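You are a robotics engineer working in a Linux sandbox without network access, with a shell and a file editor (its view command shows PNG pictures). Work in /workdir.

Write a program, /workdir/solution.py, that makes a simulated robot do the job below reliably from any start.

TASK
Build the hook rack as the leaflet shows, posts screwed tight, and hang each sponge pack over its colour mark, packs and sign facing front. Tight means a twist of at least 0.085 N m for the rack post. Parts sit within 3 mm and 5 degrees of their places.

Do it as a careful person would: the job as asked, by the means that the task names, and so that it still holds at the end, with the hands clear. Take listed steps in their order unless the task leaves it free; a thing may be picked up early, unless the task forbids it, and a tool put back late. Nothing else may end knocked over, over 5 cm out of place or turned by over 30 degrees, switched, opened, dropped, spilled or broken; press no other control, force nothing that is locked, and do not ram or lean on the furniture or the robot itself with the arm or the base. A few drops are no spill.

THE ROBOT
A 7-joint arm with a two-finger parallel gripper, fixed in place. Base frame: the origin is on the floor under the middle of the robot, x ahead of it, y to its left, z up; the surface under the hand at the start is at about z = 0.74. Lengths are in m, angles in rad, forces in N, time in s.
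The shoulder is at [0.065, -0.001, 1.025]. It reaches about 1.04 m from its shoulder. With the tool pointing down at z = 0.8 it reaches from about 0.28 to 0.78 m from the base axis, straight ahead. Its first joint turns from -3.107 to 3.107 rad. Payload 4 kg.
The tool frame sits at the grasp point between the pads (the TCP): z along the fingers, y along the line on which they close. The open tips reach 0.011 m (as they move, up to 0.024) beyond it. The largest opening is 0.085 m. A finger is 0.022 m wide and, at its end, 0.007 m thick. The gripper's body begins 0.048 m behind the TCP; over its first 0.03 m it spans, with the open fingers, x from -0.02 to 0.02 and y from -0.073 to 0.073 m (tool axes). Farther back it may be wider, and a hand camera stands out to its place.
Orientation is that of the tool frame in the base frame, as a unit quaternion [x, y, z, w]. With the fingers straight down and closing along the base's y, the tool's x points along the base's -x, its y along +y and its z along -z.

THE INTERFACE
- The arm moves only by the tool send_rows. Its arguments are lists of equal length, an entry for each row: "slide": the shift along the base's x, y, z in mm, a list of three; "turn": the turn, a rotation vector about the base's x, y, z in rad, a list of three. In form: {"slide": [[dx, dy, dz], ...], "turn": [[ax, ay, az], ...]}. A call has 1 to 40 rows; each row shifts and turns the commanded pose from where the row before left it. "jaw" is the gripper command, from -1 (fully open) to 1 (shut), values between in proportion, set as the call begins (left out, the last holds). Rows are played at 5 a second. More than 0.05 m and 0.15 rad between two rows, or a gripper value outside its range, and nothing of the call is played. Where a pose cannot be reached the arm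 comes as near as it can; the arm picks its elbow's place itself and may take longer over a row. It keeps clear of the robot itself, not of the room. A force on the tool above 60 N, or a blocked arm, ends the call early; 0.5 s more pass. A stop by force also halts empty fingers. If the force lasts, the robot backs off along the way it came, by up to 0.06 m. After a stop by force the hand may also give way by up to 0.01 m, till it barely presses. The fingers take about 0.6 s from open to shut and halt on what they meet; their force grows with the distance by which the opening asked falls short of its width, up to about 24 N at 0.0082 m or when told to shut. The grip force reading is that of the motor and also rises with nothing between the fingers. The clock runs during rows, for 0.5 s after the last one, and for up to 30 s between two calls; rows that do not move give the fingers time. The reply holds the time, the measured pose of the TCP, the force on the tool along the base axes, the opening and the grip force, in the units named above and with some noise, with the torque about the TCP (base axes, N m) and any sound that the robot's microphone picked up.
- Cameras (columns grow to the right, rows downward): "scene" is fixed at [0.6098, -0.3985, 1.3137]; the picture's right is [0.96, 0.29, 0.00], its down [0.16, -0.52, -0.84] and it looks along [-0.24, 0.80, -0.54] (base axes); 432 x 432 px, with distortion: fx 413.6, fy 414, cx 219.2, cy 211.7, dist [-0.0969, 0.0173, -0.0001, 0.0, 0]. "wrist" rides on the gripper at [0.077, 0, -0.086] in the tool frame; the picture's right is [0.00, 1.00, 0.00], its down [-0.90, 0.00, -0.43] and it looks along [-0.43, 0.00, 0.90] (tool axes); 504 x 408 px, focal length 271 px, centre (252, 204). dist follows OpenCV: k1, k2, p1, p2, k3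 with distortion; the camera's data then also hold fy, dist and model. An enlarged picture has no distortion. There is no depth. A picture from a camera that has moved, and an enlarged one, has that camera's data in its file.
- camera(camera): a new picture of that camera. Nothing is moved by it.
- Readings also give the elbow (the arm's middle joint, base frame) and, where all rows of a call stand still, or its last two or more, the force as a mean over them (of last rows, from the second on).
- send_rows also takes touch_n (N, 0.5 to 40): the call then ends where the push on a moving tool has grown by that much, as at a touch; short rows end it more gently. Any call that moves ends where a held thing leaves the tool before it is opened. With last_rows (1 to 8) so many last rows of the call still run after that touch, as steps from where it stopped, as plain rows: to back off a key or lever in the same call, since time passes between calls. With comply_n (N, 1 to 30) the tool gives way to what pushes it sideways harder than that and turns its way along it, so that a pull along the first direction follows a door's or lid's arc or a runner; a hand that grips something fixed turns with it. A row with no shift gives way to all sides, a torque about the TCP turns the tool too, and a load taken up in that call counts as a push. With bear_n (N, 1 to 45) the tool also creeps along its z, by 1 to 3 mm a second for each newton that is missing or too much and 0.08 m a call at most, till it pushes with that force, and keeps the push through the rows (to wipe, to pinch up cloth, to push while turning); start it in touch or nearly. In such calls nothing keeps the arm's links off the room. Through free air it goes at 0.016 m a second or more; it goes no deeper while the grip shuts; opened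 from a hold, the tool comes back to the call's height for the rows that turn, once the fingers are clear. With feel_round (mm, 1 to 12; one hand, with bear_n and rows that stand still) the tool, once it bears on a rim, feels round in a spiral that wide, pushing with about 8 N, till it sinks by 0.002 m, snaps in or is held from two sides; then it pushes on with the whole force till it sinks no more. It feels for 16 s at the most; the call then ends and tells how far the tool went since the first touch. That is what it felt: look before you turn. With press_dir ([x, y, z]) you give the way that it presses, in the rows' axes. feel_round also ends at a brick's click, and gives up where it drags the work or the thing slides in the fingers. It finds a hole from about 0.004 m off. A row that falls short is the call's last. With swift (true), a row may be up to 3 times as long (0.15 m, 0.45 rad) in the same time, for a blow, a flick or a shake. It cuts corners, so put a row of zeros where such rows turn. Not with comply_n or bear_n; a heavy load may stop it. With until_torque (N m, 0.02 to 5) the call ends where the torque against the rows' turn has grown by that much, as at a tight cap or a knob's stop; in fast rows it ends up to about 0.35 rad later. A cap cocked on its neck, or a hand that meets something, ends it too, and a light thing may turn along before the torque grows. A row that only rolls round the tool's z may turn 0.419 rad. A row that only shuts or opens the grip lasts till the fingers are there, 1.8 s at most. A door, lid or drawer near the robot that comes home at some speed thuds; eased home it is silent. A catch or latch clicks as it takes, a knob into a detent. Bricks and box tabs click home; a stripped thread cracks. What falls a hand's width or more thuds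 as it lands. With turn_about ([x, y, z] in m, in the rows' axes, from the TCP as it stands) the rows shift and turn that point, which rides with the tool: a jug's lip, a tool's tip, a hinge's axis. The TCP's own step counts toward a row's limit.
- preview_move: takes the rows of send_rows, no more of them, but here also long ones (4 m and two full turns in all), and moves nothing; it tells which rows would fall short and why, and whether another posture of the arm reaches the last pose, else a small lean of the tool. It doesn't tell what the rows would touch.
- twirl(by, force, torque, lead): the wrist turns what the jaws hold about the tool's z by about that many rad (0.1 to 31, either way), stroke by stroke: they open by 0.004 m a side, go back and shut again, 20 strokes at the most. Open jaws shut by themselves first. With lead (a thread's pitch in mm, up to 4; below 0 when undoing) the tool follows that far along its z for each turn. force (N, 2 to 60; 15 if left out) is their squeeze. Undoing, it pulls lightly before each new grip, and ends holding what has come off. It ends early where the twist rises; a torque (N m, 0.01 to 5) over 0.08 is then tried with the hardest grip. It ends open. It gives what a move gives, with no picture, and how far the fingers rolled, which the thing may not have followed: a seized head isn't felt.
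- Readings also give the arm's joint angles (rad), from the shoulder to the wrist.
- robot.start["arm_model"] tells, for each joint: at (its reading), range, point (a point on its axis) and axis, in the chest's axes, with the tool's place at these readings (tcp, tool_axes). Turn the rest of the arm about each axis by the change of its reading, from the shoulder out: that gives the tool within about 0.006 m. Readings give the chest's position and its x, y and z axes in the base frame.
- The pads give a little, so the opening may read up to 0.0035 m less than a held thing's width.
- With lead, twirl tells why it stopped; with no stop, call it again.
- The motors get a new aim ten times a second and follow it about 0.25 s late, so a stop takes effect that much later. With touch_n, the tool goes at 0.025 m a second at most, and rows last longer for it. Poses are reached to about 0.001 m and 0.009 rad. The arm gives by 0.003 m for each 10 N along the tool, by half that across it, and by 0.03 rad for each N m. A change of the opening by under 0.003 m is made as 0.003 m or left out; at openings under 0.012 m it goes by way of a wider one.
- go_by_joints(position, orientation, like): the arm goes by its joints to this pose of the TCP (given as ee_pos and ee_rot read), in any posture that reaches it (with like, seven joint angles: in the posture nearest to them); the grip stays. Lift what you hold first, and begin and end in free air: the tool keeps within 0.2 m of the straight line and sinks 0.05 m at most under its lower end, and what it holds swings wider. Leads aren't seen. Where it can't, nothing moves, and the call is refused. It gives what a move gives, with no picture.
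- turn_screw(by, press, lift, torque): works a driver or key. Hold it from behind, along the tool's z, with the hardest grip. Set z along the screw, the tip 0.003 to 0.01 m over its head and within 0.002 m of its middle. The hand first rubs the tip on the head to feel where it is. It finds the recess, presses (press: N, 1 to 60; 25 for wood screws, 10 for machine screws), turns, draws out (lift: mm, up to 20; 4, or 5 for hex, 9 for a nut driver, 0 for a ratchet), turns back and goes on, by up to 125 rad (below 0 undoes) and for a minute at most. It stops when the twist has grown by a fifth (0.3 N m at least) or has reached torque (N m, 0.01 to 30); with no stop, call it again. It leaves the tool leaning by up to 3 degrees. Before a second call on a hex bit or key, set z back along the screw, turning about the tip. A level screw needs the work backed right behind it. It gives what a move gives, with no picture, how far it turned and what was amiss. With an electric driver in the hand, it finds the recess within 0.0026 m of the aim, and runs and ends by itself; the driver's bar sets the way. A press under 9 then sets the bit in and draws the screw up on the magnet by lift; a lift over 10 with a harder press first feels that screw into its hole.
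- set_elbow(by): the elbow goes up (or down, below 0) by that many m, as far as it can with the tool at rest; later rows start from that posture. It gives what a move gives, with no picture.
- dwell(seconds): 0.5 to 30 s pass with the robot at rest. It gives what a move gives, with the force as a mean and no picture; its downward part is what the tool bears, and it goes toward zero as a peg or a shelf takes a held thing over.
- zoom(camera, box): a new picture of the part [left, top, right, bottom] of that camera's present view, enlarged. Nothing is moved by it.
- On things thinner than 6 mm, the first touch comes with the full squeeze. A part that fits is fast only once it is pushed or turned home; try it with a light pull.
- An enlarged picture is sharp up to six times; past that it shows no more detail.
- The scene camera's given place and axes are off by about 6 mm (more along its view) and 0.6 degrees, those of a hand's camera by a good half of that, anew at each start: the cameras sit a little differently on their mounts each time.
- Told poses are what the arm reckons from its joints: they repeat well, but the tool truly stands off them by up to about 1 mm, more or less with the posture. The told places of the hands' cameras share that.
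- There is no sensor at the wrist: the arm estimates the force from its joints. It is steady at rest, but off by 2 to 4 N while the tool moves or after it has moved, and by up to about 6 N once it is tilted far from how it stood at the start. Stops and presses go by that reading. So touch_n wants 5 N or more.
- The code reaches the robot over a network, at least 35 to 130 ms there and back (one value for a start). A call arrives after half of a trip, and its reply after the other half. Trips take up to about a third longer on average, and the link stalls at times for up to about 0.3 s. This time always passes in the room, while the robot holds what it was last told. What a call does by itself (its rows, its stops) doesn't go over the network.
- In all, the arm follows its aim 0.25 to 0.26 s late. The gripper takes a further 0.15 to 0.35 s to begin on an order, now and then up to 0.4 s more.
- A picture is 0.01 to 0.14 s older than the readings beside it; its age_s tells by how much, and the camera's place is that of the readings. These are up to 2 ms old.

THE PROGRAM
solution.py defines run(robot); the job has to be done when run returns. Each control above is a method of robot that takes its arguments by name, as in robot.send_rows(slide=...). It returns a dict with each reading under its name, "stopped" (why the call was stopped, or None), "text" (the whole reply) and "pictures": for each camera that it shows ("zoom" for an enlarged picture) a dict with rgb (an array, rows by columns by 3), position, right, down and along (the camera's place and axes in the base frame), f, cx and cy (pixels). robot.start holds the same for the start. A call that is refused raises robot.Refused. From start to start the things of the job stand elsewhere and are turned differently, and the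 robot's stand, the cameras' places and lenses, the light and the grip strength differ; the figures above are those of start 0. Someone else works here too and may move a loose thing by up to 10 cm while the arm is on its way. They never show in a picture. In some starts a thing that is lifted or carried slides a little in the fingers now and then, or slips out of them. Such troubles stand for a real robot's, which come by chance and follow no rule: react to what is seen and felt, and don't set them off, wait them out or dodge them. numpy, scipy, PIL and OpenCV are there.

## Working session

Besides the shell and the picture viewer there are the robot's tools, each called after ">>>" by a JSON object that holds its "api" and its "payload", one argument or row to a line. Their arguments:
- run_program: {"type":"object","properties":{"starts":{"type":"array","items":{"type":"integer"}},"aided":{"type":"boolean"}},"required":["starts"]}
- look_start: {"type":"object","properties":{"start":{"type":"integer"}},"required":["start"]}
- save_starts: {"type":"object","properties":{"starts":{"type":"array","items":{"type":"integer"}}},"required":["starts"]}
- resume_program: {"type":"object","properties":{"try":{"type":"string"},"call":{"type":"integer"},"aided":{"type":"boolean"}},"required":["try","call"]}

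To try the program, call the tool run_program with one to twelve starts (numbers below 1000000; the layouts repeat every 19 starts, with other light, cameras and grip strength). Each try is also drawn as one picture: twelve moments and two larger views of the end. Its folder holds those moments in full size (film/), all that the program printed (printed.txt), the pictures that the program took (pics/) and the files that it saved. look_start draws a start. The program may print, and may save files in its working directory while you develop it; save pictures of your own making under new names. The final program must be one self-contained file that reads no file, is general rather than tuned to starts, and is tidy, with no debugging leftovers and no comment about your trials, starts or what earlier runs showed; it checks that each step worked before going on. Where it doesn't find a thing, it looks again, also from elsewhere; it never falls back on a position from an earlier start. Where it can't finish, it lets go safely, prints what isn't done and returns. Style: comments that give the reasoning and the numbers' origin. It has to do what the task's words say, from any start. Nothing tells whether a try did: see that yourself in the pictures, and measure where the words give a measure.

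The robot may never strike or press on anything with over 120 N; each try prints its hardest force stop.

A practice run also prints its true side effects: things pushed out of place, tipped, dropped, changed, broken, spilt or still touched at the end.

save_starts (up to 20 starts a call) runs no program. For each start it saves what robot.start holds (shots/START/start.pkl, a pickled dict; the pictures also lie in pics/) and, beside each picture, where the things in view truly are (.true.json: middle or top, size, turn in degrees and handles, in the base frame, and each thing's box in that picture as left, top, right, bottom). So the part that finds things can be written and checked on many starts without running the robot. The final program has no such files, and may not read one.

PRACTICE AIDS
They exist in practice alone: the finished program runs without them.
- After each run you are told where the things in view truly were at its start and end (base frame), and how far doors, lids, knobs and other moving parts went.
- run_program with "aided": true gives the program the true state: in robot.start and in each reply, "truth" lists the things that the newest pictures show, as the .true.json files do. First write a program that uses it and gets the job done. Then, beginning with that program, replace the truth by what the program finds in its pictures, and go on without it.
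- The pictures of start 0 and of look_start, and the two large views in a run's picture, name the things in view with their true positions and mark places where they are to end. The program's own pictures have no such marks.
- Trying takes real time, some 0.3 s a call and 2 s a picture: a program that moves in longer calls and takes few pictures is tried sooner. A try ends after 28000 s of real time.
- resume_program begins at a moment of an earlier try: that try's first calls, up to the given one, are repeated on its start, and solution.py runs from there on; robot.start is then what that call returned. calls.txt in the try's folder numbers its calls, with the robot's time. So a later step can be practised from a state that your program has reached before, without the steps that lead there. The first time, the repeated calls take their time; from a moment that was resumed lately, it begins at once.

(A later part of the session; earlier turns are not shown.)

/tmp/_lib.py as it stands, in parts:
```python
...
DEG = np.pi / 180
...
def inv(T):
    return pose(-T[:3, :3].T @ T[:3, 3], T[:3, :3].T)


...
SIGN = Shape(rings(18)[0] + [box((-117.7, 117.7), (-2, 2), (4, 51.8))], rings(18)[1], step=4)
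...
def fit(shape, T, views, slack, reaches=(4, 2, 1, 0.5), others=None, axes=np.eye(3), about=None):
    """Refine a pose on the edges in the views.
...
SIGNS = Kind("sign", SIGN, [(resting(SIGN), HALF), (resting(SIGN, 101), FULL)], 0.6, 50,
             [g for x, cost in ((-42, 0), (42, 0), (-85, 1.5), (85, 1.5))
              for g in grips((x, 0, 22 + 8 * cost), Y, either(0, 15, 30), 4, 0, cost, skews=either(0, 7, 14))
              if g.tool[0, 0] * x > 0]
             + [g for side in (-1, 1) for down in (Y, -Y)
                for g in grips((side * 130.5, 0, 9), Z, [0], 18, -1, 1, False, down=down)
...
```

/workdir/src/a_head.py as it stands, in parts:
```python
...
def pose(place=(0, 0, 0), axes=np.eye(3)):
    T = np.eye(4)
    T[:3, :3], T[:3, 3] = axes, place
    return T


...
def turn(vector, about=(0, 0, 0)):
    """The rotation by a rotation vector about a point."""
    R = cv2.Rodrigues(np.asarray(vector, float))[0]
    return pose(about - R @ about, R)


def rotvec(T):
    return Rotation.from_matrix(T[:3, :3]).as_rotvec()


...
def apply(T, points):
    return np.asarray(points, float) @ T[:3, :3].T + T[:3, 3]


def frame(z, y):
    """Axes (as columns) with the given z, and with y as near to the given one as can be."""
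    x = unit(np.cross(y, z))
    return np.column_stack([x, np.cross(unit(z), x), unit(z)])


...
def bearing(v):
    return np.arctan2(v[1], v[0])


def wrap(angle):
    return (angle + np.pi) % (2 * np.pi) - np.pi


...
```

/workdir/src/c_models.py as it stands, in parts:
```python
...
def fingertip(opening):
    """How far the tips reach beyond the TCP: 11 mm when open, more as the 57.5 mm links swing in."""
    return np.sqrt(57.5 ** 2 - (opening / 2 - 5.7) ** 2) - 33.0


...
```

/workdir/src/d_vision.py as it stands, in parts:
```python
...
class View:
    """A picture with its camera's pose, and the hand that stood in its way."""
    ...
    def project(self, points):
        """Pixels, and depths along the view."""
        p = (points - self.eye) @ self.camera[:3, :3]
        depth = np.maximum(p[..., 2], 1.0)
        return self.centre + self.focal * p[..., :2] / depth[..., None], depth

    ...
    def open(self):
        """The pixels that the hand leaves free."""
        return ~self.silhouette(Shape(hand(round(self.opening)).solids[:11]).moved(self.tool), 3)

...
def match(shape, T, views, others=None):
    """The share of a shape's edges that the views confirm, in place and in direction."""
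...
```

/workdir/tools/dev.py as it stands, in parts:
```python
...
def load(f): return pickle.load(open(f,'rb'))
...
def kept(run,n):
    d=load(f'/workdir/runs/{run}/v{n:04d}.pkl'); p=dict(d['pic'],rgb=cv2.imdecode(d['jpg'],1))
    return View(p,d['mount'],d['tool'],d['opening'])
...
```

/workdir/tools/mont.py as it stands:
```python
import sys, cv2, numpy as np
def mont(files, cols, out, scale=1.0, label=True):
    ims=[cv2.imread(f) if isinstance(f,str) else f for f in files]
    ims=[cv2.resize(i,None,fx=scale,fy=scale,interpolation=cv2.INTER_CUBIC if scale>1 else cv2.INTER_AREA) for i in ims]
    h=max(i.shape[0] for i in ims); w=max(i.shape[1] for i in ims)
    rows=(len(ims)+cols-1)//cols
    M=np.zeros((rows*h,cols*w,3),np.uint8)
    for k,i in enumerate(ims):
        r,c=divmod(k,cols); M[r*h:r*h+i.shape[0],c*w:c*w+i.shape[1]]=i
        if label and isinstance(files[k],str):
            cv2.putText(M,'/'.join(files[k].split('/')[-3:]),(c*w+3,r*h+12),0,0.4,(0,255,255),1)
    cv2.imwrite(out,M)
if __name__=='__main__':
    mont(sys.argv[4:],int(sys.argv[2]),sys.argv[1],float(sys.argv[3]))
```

```bash
cd /workdir && for s in 4 8 9 11; do echo "== $s"; awk '/SNAP 9 /{f=1} f' runs/025_start$s/log.txt | grep -E "plan|hold|short|pushed|level|CHECK sign|TROUBLE|stopped|closed" | cut -c1-135; done; grep -h level runs/025_start{3,12}/log.txt
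```

```text
== 4
[398] stock holder546,163,759:0.74 sign359,295,764:0.62
[407] plan sign True 0.53 (4, 20, array([ 0.,  0., -1.]), array([427.76,  -0.  ,   0.56,   1.45]), array([647.54,   0.  ,   1.34,   1.1
[414] closed 3.9 25.9 [ 1.4  0.7 -0.2]
[416] hold [ 0.25 -0.24  4.19] [ 0.21 -0.99  0.22] 0.71
[418] hold [ 0.2  -0.23  3.87] [ 0.7  -1.23  0.25] 0.68
[421] hold [-0.09 -0.29  7.71] [0.57 0.25 0.38] 0.73
[421] short 4.4 3.12 [-2.1 -1.1 -0.4]
[423] hold [ 0.02 -0.09  8.31] [0.47 0.58 0.66] 0.68
[423] pushed 6.02 [-2.5  0.2 -2.9]
[425] hold [-0.1  -0.2   4.56] [ 0.52 -0.45  0.21] 0.72
[427] stopped [450.2 468.8 952. ] [-1.6 -0.2 -1.1] 3.9 stopped in row 12: the force on the tool changed by as much as was asked; the co
[428] hold [-0.07 -0.16  3.13] [ 0.49 -0.1   0.25] 0.71
[428] short 13.54 13.68 [-1.6 -0.2 -1.1]
[430] hold [-0.11  0.05  2.32] [ 0.   -0.36  0.35] 0.71
[430] pushed 0.99 [-4.  -1.2  1.8]
[433] level [ 0.1 -5.9 10.8] [-1.4 -0.4  6.1]
[442] CHECK sign [ 0.58 -2.81  2.96] [2.43 0.93 0.53] 4.1 0.62 943.2
[448] CHECK sign [ 0.38 -1.4   1.54] [ 2.    0.26 -0.14] 2.1 0.72 951.6
== 8
[416] plan sign True 0.64 (4, 20, array([ 0.,  0., -1.]), array([468.56,  -0.  ,   0.64,  -1.59]), array([678.9 ,   0.  ,   1.44,  -1.6
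[423] closed 4.1000000000000005 27.7 [-0.6  1.1 -0.7]
[425] hold [ 0.04 -0.11  1.54] [ 0.06 -0.65 -0.11] 0.74
[427] hold [ 0.04 -0.36  0.08] [ 0.06 -1.17 -0.16] 0.65
[430] hold [ 0.06 -0.31 -2.75] [ 0.17 -1.75 -0.21] 0.71
[430] short 4.93 4.31 [0.1 0.1 1.3]
[432] hold [ 0.13 -0.38 -3.85] [ 0.26 -2.2  -0.12] 0.75
[432] pushed 4.37 [-3.  -3.2  8.4]
[434] level [ 0.2 -5.5 12.8] [0.3 1.3 7.9]
[443] CHECK sign [-0.21 -1.63  1.35] [ 1.71 -0.02  0.04] 2.1 0.79 1013.3
[449] CHECK sign [-0.19 -0.91  0.53] [ 1.07 -0.18 -0.35] 1.1 0.71 1022.4
== 9
[417] plan sign True 0.52 (4, 20, array([ 0.,  0., -1.]), array([430.42,   0.01,   0.57,  -1.24]), array([592.98,  -0.  ,   1.2 ,  -1.3
[424] closed 4.0 21.3 [-0.9 -0.9  1.7]
[426] hold [0.12 0.13 9.81] [-0.12 -2.69  0.  ] 0.64
[428] hold [ 0.3  -0.25 13.59] [-0.2  -1.55 -0.29] 0.52
[430] stopped [501.1 326.1 958.9] [-2.1 -4.2  1.5] 5.6 stopped in row 13: the force on the tool changed by as much as was asked; the co
[431] hold [-0.18 -0.46 15.15] [-0.12 -3.58 -1.21] 0.53
[431] short 10.38 8.64 [-2.1 -4.2  1.5]
[432] stopped [501.2 327.5 958.1] [-3.3 -4.5  1.2] 6.1000000000000005 stopped in row 8: the force on the tool changed by as much as was
[433] hold [-0.54 -0.37 17.66] [-0.53 -4.45 -1.11] 0.48
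[433] pushed 5.84 [-3.3 -4.5  1.2]
[436] level [-0.1 -6.4 10.5] [-0.2 -6.2  5.1]
[445] CHECK sign [ -1.07  -2.26 -13.44] [ 3.11 -1.63  0.12] 13.7 0.34 985.0
[454] CHECK sign [-0.52 -8.96 -0.9 ] [8.14 0.55 4.24] 9.0 0.47 993.9
[454] TROUBLE the sign isn't in its place 
[470] plan sign True 0.53 (4, 20, array([ 0.,  0., -1.]), array([558.51,  -0.03,   1.04,  -1.26]), array([593.2 ,  -0.  ,   1.21,  -1.3
[477] closed 4.0 20.8 [-1.8 -1.   0.3]
[479] hold [ 0.1  -0.05  1.04] [ 0.01  2.01 -0.18] 0.7
[482] hold [ 0.12 -0.02  0.73] [0.11 1.92 0.04] 0.74
[482] short 2.14 2.45 [-2.3 -0.4  3.2]
[484] hold [ 0.11 -0.06 -0.31] [ 0.15  2.6  -0.04] 0.74
[484] pushed 0.98 [-2.9 -0.6  7.9]
[486] level [-2.1 -4.  12.9] [1.6 0.6 6.9]
[495] CHECK sign [-0.48 -1.07  1.55] [ 0.37 -0.09 -0.01] 1.9 0.81 1064.1
[510] CHECK sign [-0.57 -0.98  0.55] [ 0.08 -0.1   0.06] 1.3 0.74 1085.7
== 11
[447] plan sign True 0.72 (4, 20, array([ 0.,  0., -1.]), array([509.43,   0.  ,   0.74,   1.31]), array([684.4 ,   0.  ,   1.47,  -1.4
[454] closed 4.0 32.9 [0.3 0.5 0.3]
[456] hold [ 0.03 -0.07  2.53] [ 0.04 -0.34 -0.15] 0.76
[460] hold [-0.33 -0.11  4.14] [ 0.22 -7.24 -0.22] 0.23
[460] TROUBLE the sign doesn't lie in the fingers as it should 
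[463] stopped [581.9 297.8 795. ] [ 1.1 -0.1 -1. ] 4.0 stopped in row 15: the force on the tool changed by as much as was asked; the co
[472] plan sign True 0.46 (4, 20, array([ 0.,  0., -1.]), array([603.5 ,   0.  ,   0.97,  -0.  ]), array([684.4 ,   0.  ,   1.47,  -1.4
[479] closed 4.0 32.9 [ 0.6 -1.5  0.2]
[481] hold [-0.09 -0.01  0.61] [-0.02 -0.53  0.01] 0.72
[483] hold [-0.18  0.16 -1.43] [ 0.12 -0.47  0.15] 0.73
[486] hold [-0.2  -0.09 -2.85] [-0.07 -0.93  0.06] 0.74
[486] short 4.86 4.26 [ 1.5 -1.4  4. ]
[488] hold [-0.16 -0.17 -2.69] [-0.06 -0.74 -0.04] 0.75
[488] pushed 4.31 [-0.9 -3.7 12.8]
[489] level [ 1.9 -3.3 12.8] [2.9 3.7 9.1]
[498] CHECK sign [-0.11 -1.14  1.37] [ 0.39 -0.03  0.  ] 1.8 0.84 1183.7
[504] CHECK sign [ -0.51   4.04 -14.28] [-0.85 -1.3   1.94] 14.8 0.64 1193.2
[513] CHECK sign [-0.   -1.61  1.19] [ 0.5  -0.04  0.02] 2.0 0.84 1213.0
[362] level [-0.4 -2.6 13. ] [0.1 1.8 7.7]
[458] level [-0.1  0.2 11.1] [0.2 5.9 6.1]
```

```bash
cd /workdir && cat tools/dev.py; ls runs/025_start9 | grep -E "v04[2-4]"
```

```text
import sys,os,glob,pickle,json,time
sys.path.insert(0,'/workdir/tools')
_src=''.join(open(f).read() for f in sorted(glob.glob('/workdir/src/[a-y]_*.py')))
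open('/tmp/_lib.py','w').write(_src)
exec(compile(_src,'/tmp/_lib.py','exec'))
from mont import mont
np.set_printoptions(precision=2,suppress=True,linewidth=170)
def load(f): return pickle.load(open(f,'rb'))
def draw(view,items,scale=1,others=None,im=None):
    im=np.ascontiguousarray(view.rgb[:,:,::-1].astype(np.uint8)) if im is None else im
    im=cv2.resize(im,None,fx=scale,fy=scale,interpolation=cv2.INTER_CUBIC)
    for it in items:
        e=view.edges(it[0],it[1],others)
        for q in view.project(apply(it[1],e[:,:3]))[0]:
            cv2.circle(im,tuple(int(round(((c+.5)*scale-.5)*16)) for c in q),12,it[2] if len(it)>2 else (0,0,255),-1,cv2.LINE_AA,4)
    return im
def desc(T):
    return f"{T[:3,3]} yaw {bearing(T[:3,0])/DEG:.2f} z{T[:3,2].round(3)}"
def dataset(s,run='006'):
    d=load(f'/workdir/runs/{run}_start{s}/data.pkl')
    V={}
    for v in d['views']:
        w=View(v['pic'],tool=v['tool'],opening=v['opening']); V.setdefault(v['tag'],[]).append(w)
    tr={}
    for t in d['start']['truth']+[t for v in d['views'] for t in (v['truth'] or [])]: tr[(t['name'],tuple(t['centre']))]=t
    return V,list(tr.values())
STARTS=(14,0,1,3,5,6,16,17,18)
def kept(run,n):
    d=load(f'/workdir/runs/{run}/v{n:04d}.pkl'); p=dict(d['pic'],rgb=cv2.imdecode(d['jpg'],1))
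    return View(p,d['mount'],d['tool'],d['opening'])
def views_of(run,lo,hi,big=None):
    out=[]
    for f in sorted(glob.glob(f'/workdir/runs/{run}/v*.pkl')):
        n=int(f[-8:-4])
        if lo<=n<=hi:
            v=kept(run,n); v.n=n
            if big is None or (v.rgb.shape[1]>600)==big: out.append(v)
    return out
def crop(v,p,r=70,size=400,items=()):
    q=v.project(np.array(p,float))[0].round().astype(int); k=size/(2*r)
    im=np.pad(v.rgb[:,:,::-1].astype(np.uint8),((600,600),(600,600),(0,0)))
    q=np.clip(q,-500,1100)
    im=cv2.resize(im[q[1]+600-r:q[1]+600+r,q[0]+600-r:q[0]+600+r],(size,size),interpolation=cv2.INTER_CUBIC)
    for it in items:
        for u in v.project(apply(it[1],v.edges(it[0],it[1])[:,:3]))[0]:
            cv2.circle(im,tuple(int(round(((c+.5)*k-.5)*16)) for c in u-q+r),10,it[2] if len(it)>2 else (0,0,255),-1,cv2.LINE_AA,4)
    return im
v0420.pkl
v0422.pkl
v0426.pkl
v0428.pkl
v0429.pkl
v0431.pkl
v0433.pkl
v0441.pkl
v0442.pkl
v0444.pkl
v0445.pkl
v0447.pkl
v0448.pkl
```

```bash
cd /workdir && python3 - <<'E'
exec(open('tools/dev.py').read())
ims=[kept('025_start9',n).rgb[:,:,::-1] for n in (426,428,431,433,442,445)]
cv2.imwrite('view/a.png',np.vstack([np.hstack(ims[:3]),np.hstack(ims[3:])]))
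E
```

```text
(no output)
```

View /workdir/view/a.png

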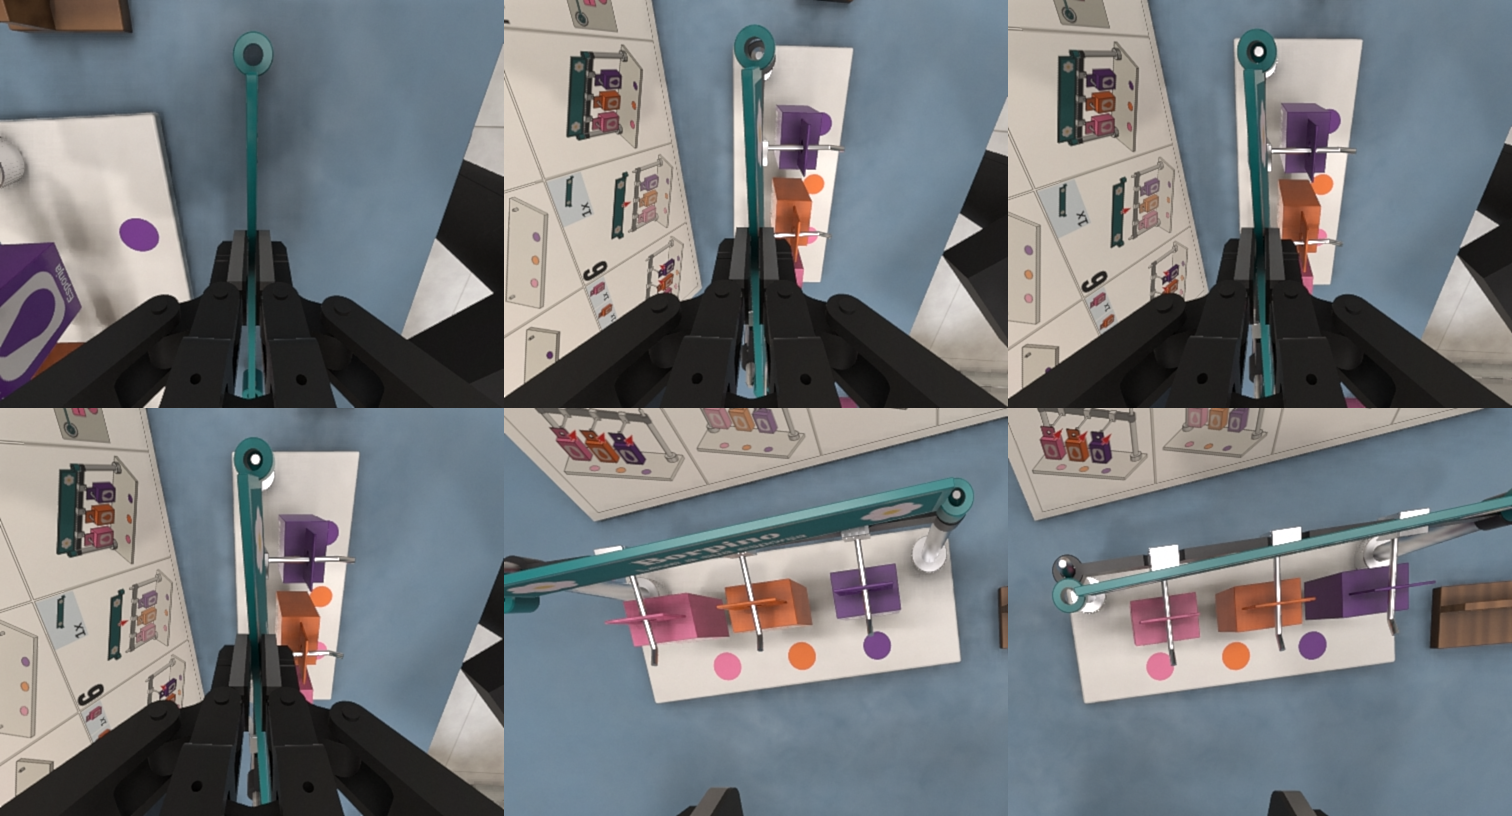

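```bash
cd /workdir && python3 - <<'E'
exec(open('tools/dev.py').read())
vs=[kept('025_start9',n) for n in (426,428,429,431,479)]
ims=[cv2.resize(v.rgb[:,202:302,::-1],None,fx=2.6,fy=2.6,interpolation=cv2.INTER_CUBIC) for v in vs]
cv2.imwrite('view/a.png',np.hstack(ims))
d=load(sorted(glob.glob('runs/025_start9/snap9_*.pkl'))[0]); B=d['base']
for v in vs: T=inv(B)@v.tool; print(T[:3,3],T[:3,0].round(3),T[:3,2].round(3),v.opening)
E
sed -n 424,434p runs/025_start9/calls.txt | cut -c1-200; grep -E "^\[42[5-9]\]" runs/025_start9/log.txt
```

```text
[  86.79 -110.42   78.24] [ 1.   -0.06  0.  ] [ 0.    0.01 -1.  ] 4.0
[ 40.86  34.5  236.01] [1.   0.02 0.05] [ 0.05 -0.   -1.  ] 5.1000000000000005
[ 40.9   34.45 235.93] [1.   0.02 0.05] [ 0.05 -0.   -1.  ] 5.1000000000000005
[ 40.75  33.77 220.49] [ 1.   -0.    0.02] [ 0.02 -0.   -1.  ] 5.6
[ 42.42  34.94 225.22] [ 1. -0. -0.] [-0.  0. -1.] 4.0
424 945.4 s send_rows
425 947.6 s send_rows
426 947.6 s zoom
427 953.0 s send_rows
428 953.1 s zoom
429 953.3 s camera
430 957.0 s send_rows
431 957.1 s zoom
432 959.4 s send_rows
433 959.5 s zoom
434 961.5 s send_rows
[426] hold [0.12 0.13 9.81] [-0.12 -2.69  0.  ] 0.64
[428] hold [ 0.3  -0.25 13.59] [-0.2  -1.55 -0.29] 0.52
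[429] rack [-0.19  0.28  0.12] -0.06 0.64
```

View /workdir/view/a.png

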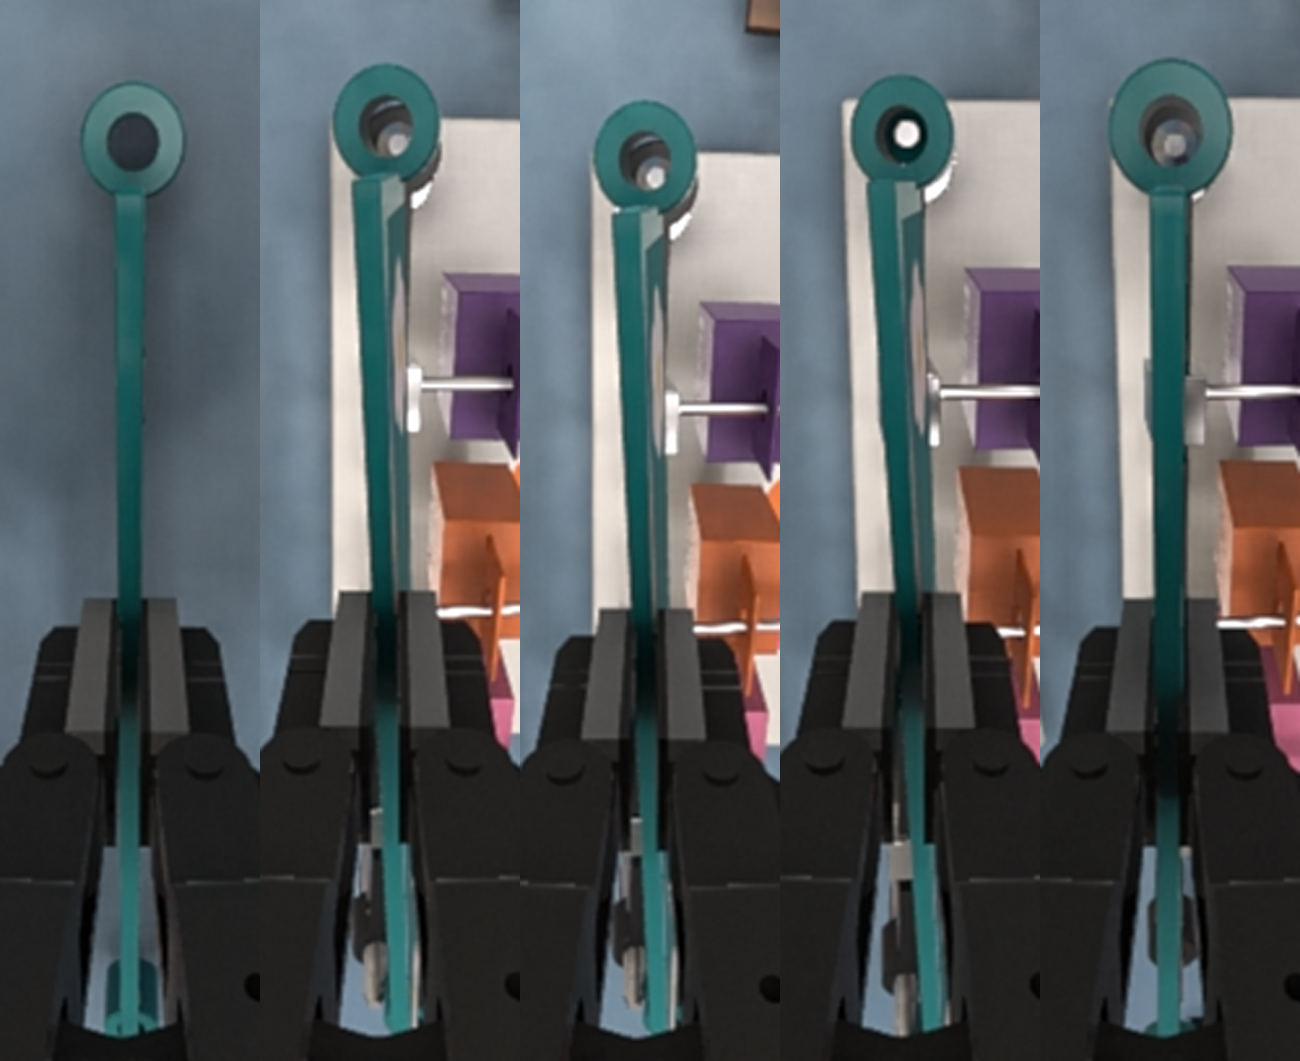

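```bash
cd /workdir && python3 - <<'E'
import re,glob,collections
ev=collections.defaultdict(list); n=collections.Counter()
for f in sorted(glob.glob('runs/01[5-9]*/log.txt')+glob.glob('runs/02*/log.txt')):
    kind=None; last=0
    for l in open(f):
        m=re.match(r'\[(\d+)\] plan (\w+)',l)
        if m: kind=m[2]
        if ' closed ' in l: last=0; n[kind]+=1
        m=re.match(r'\[(\d+)\] hold \[(.*?)\] \[(.*?)\] ([\d.]+)',l)
        if m:
            v=[float(x) for x in m[2].split()]; d=(v[0]**2+v[2]**2)**.5
            if d-last>3.5: ev[kind].append(f"{f[5:8]}s{f[14:-8]}:{m[1]}:{d:.0f}/{m[4]}")
            last=d
for k in ev: print(k,n[k],*ev[k])
E
```

```text
post 136 015s14:238:8/0.55 015s14:291:10/0.59 015s3:81:9/0.6 015s3:112:10/0.6 016s17:95:7/0.53 016s17:100:8/0.57 017s0:127:5/0.56 017s1:75:8/0.54 017s1:151:8/0.56 017s16:130:8/0.53 017s17:100:8/0.56 017s17:152:6/0.61 017s5:103:9/0.59 017s5:134:9/0.58 017s6:120:5/0.63 017s6:153:4/0.53 017s6:202:9/0.57 019s10:77:7/0.54 019s10:171:7/0.54 019s2:98:8/0.55 019s2:129:7/0.56 019s4:75:4/0.6 019s4:115:5/0.61 019s4:157:4/0.6 019s4:200:4/0.61 019s4:221:4/0.57 019s4:242:4/0.59 019s4:263:4/0.61 019s4:285:5/0.58 019s4:306:5/0.58 019s4:327:14/0.45 019s4:348:7/0.54 019s4:370:4/0.62 019s4:391:4/0.57 019s4:433:4/0.59 019s4:455:4/0.59 019s4:476:4/0.61 019s4:497:4/0.59 019s4:518:4/0.6 019s7:77:8/0.58 019s8:129:10/0.54 019s8:183:8/0.54 019s9:79:7/0.59 020s12:128:8/0.6 020s12:243:9/0.34 020s12:269:11/0.58 020s12:274:19/0.59 020s13:70:9/0.48 020s13:97:9/0.58 020s15:98:7/0.58 020s15:158:11/0.58 020s18:127:9/0.57 020s8:221:9/0.55 020s8:288:10/0.54 025s11:140:7/0.48 025s11:220:10/0.58 025s12:99:8/0.61 025s12:174:9/0.58 025s3:81:11/0.59 025s3:112:9/0.56 025s8:130:9/0.53 025s8:185:8/0.54 025s9:78:10/0.54
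bar 26 016s5:167:6/0.75
pack 87 017s1:326:5/0.77 019s10:627:4/0.71 025s4:380:5/0.56
hook 98 017s17:288:4/0.66 020s12:363:9/0.64 020s15:246:4/0.69
sign 61 019s2:389:6/0.73 022s7:484:5/0.73 023s7:356:7/0.75 023s7:457:4/0.78 025s3:352:8/0.76 025s4:416:4/0.71 025s4:421:8/0.73 025s9:426:10/0.64 025s9:428:14/0.52
```

```bash
cd /workdir && cat > /tmp/hs.py <<'E'
exec(open('/workdir/tools/dev.py').read())
def test(run,n,x):
    v=kept(run,n); out=[]
    g=[g for g in SIGNS.grips if abs(g.tool[0,3]-x)<1 and g.tool[2,2]<-0.999][0]
    T=v.tool@inv(g.tool)
    pads,closing=apply(v.tool,(0,0,fingertip(v.opening)-8)),v.tool[:3,1]
    axes=frame(closing,0.05*v.tool[:3,2]-Z)
    for slide in (-4,0,4,8,12,16,20,24):
        b=[]
        for sw in (0,-5,5):
            G=pose(slide*axes[:,1])@turn(closing*sw*DEG,pads)@T
            F,s=fit(SIGN,G,[v],(0.25,3,0.3,0.5,0.5,4),(3,1.5,0.7,0.4),None,axes,pads)
            D=inv(v.tool)@F@g.tool; p=Z*(fingertip(v.opening)-8)
            b.append((s,(apply(D,p)-p)[2],rotvec(D)[1]/DEG))
        out.append('%.2f:%.0f/%.1f'%max(b))
    print(run,n,round(v.opening,1),*out)
for r,ns in (('025_start9',(426,428,479,482)),('025_start11',(456,460,481,483)),('025_start4',(416,418,421,425)),('025_start8',(425,427)),('025_start3',(352,))):
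    for n in ns: test(r,n,42)
E
python3 /tmp/hs.py; python3 - <<'E'
exec(open('/workdir/tools/dev.py').read())
vs=[kept(*a) for a in (('025_start11',456),('025_start11',460),('025_start4',416),('025_start4',421),('025_start8',425),('025_start3',352))]
ims=[cv2.resize(v.rgb[:,202:302,::-1],None,fx=2.2,fy=2.2,interpolation=cv2.INTER_CUBIC) for v in vs]
cv2.imwrite('/workdir/view/a.png',np.hstack(ims))
E
```

```text
025_start9 426 4.0 0.58:7/-3.9 0.65:10/-2.4 0.66:12/-0.8 0.67:12/-2.5 0.70:16/-2.6 0.70:20/-0.0 0.73:23/-2.5 0.73:26/0.2
025_start9 428 5.1 0.39:-3/-6.0 0.41:3/-3.2 0.42:5/-1.5 0.50:12/-1.4 0.50:15/-1.3 0.50:19/1.5 0.51:23/5.2 0.54:26/6.0
025_start9 479 4.0 0.71:-2/0.3 0.71:1/2.4 0.71:4/3.5 0.69:6/4.5 0.66:9/5.2 0.62:12/2.4 0.61:13/2.4 0.58:18/6.1
025_start9 482 4.0 0.75:-2/0.6 0.74:-0/1.7 0.74:3/3.6 0.72:5/4.2 0.68:8/5.0 0.66:10/2.1 0.63:15/5.2 0.57:18/5.8
025_start11 456 4.0 0.74:-3/-0.5 0.75:2/1.6 0.77:5/1.3 0.76:7/2.0 0.76:11/4.6 0.73:12/5.1 0.73:14/5.4 0.71:16/5.7
025_start11 460 5.0 0.20:-4/-6.1 0.16:1/3.4 0.19:4/-4.9 0.21:9/-6.7 0.19:12/5.3 0.20:15/-6.3 0.19:20/-6.2 0.22:23/-6.1
025_start11 481 4.0 0.77:-4/-0.9 0.77:-3/-0.7 0.74:3/2.1 0.72:6/1.5 0.71:10/4.6 0.69:10/1.6 0.68:15/5.0 0.67:16/5.3
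025_start11 483 4.0 0.75:-3/-0.6 0.75:-2/-0.1 0.72:2/2.0 0.72:6/3.4 0.69:9/1.5 0.67:11/2.0 0.65:16/5.5 0.62:18/6.0
025_start4 416 3.9 0.67:-2/-2.2 0.66:-0/-1.8 0.70:4/0.6 0.69:7/0.4 0.68:10/3.0 0.67:9/0.7 0.67:14/4.2 0.64:16/4.9
025_start4 418 3.9 0.68:-2/-3.1 0.69:0/-1.7 0.69:3/-0.2 0.68:7/1.8 0.67:9/1.0 0.66:11/1.2 0.61:18/5.7 0.53:21/6.4
025_start4 421 3.9 0.71:-1/-2.8 0.72:-0/-2.3 0.74:4/-0.1 0.73:8/2.1 0.71:11/3.3 0.70:14/4.2 0.66:17/5.5 0.61:20/6.3
025_start4 425 3.9 0.70:-2/-2.3 0.73:-0/-1.8 0.72:2/-0.2 0.71:6/1.7 0.66:9/1.0 0.66:12/3.8 0.63:16/5.1 0.59:19/5.8
025_start8 425 4.1 0.74:-3/-1.7 0.74:-2/-2.3 0.74:3/1.2 0.75:5/-0.1 0.73:9/2.6 0.71:8/0.5 0.65:14/4.1 0.58:18/4.7
025_start8 427 4.1 0.72:-5/-2.0 0.70:-2/-0.8 0.67:2/-0.1 0.63:4/-1.8 0.63:7/0.3 0.59:9/0.7 0.52:19/5.2 0.43:22/5.8
025_start3 352 4.1 0.73:-3/-1.4 0.73:-1/0.1 0.76:5/-0.2 0.75:7/0.1 0.75:11/2.9 0.74:10/0.6 0.75:14/4.0 0.73:16/4.3
```

View /workdir/view/a.png

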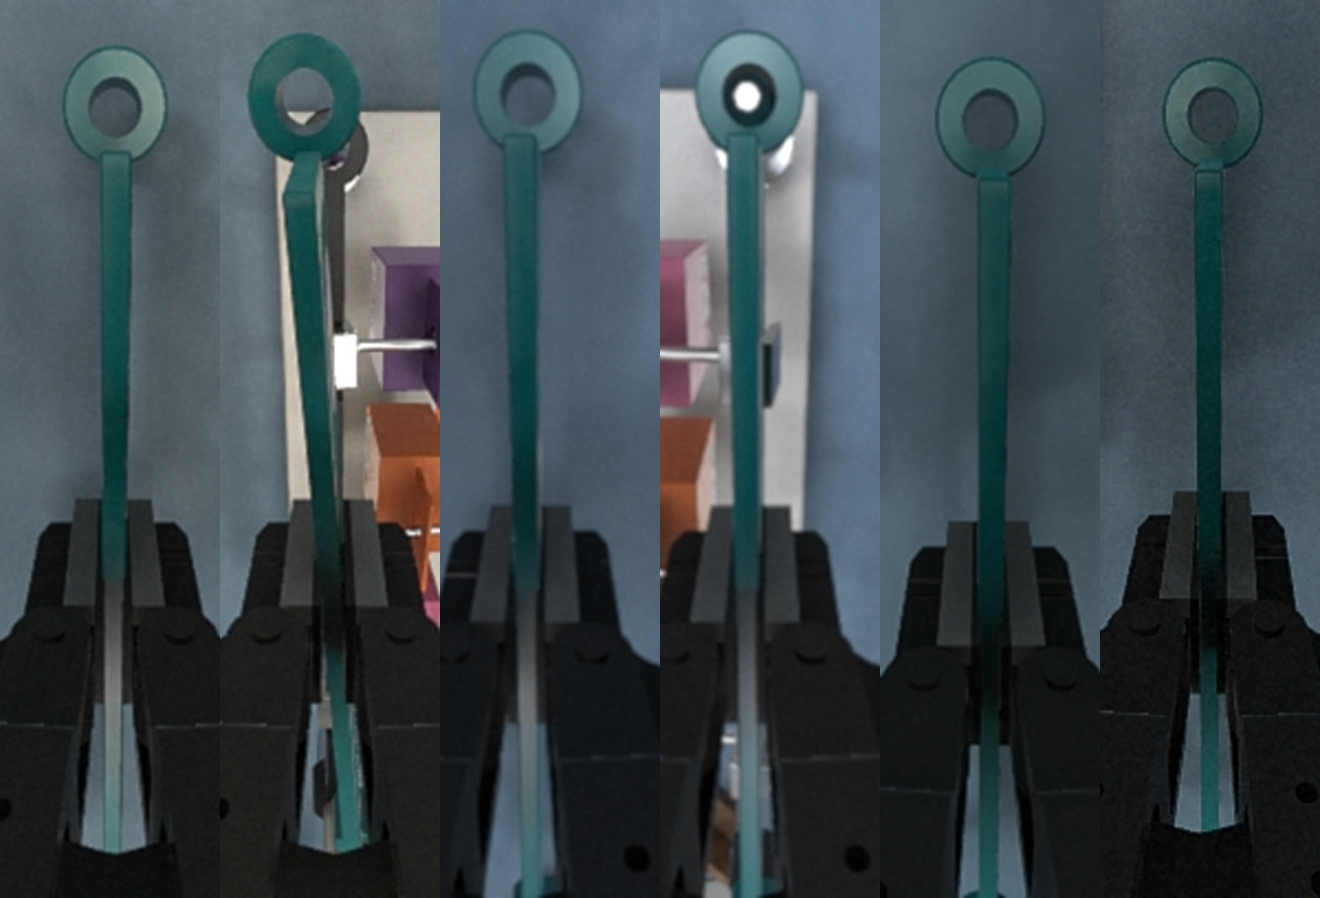

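```bash
cd /workdir && ls shots | tr '\n' ' '; python3 - <<'E'
exec(open('/workdir/tools/dev.py').read())
ims=[]
for s in sorted(map(int,os.listdir('shots')))[:19]:
    d=load(f'shots/{s}/start.pkl'); v=View(d['pictures']['scene'])
    t=[t for t in json.load(open(f'shots/{s}/pics/000_scene.true.json'))['things'] if t['name']=='hook rack base'][0]
    c=1000*np.array(t['centre']); print(s,v.eye.round(),round(v.focal),v.project(c)[0].round(),round(wrap(bearing(c-v.eye)-t['yaw']*DEG)/DEG),end=' | ')
    if s in (1,2,5,10,13,14): ims.append(v.rgb[:,:,::-1])
cv2.imwrite('view/a.png',np.vstack([np.hstack(ims[:3]),np.hstack(ims[3:])]))
E
```

```text
0 1 10 11 12 13 14 15 16 17 18 2 3 4 5 6 7 8 9 0 [ 610. -398. 1314.] 414 [248. 236.] 156 | 1 [ 161.   80. 2084.] 526 [212. 189.] -95 | 2 [ 470.   21. 1673.] 371 [246. 192.] 126 | 3 [  85.  297. 1680.] 372 [162. 188.] 58 | 4 [  95.  474. 1696.] 374 [190. 213.] 52 | 5 [ 161.  414. 1704.] 368 [182. 221.] 64 | 6 [ 404.   10. 1744.] 418 [212. 186.] 114 | 7 [ 412.   80. 1721.] 390 [246. 182.] 123 | 8 [ 328.  181. 1750.] 450 [210. 174.] 111 | 9 [ 483.  -31. 1696.] 437 [213. 188.] 137 | 10 [ 457. -100. 1644.] 400 [231. 203.] -37 | 11 [  99.  310. 1735.] 336 [176. 216.] 62 | 12 [ 572.  -53. 1690.] 419 [238. 217.] 149 | 13 [ 456.  -12. 1717.] 387 [227. 200.] 132 | 14 [ 481.  -25. 2025.] 526 [243. 201.] 114 | 15 [ 254.   83. 1743.] 447 [217. 185.] 84 | 16 [ 230.  107. 1697.] 446 [225. 180.] -106 | 17 [ 314. -121. 1994.] 526 [216. 177.] 106 | 18 [ 305.   55. 2039.] 526 [214. 179.] 107 | 
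```

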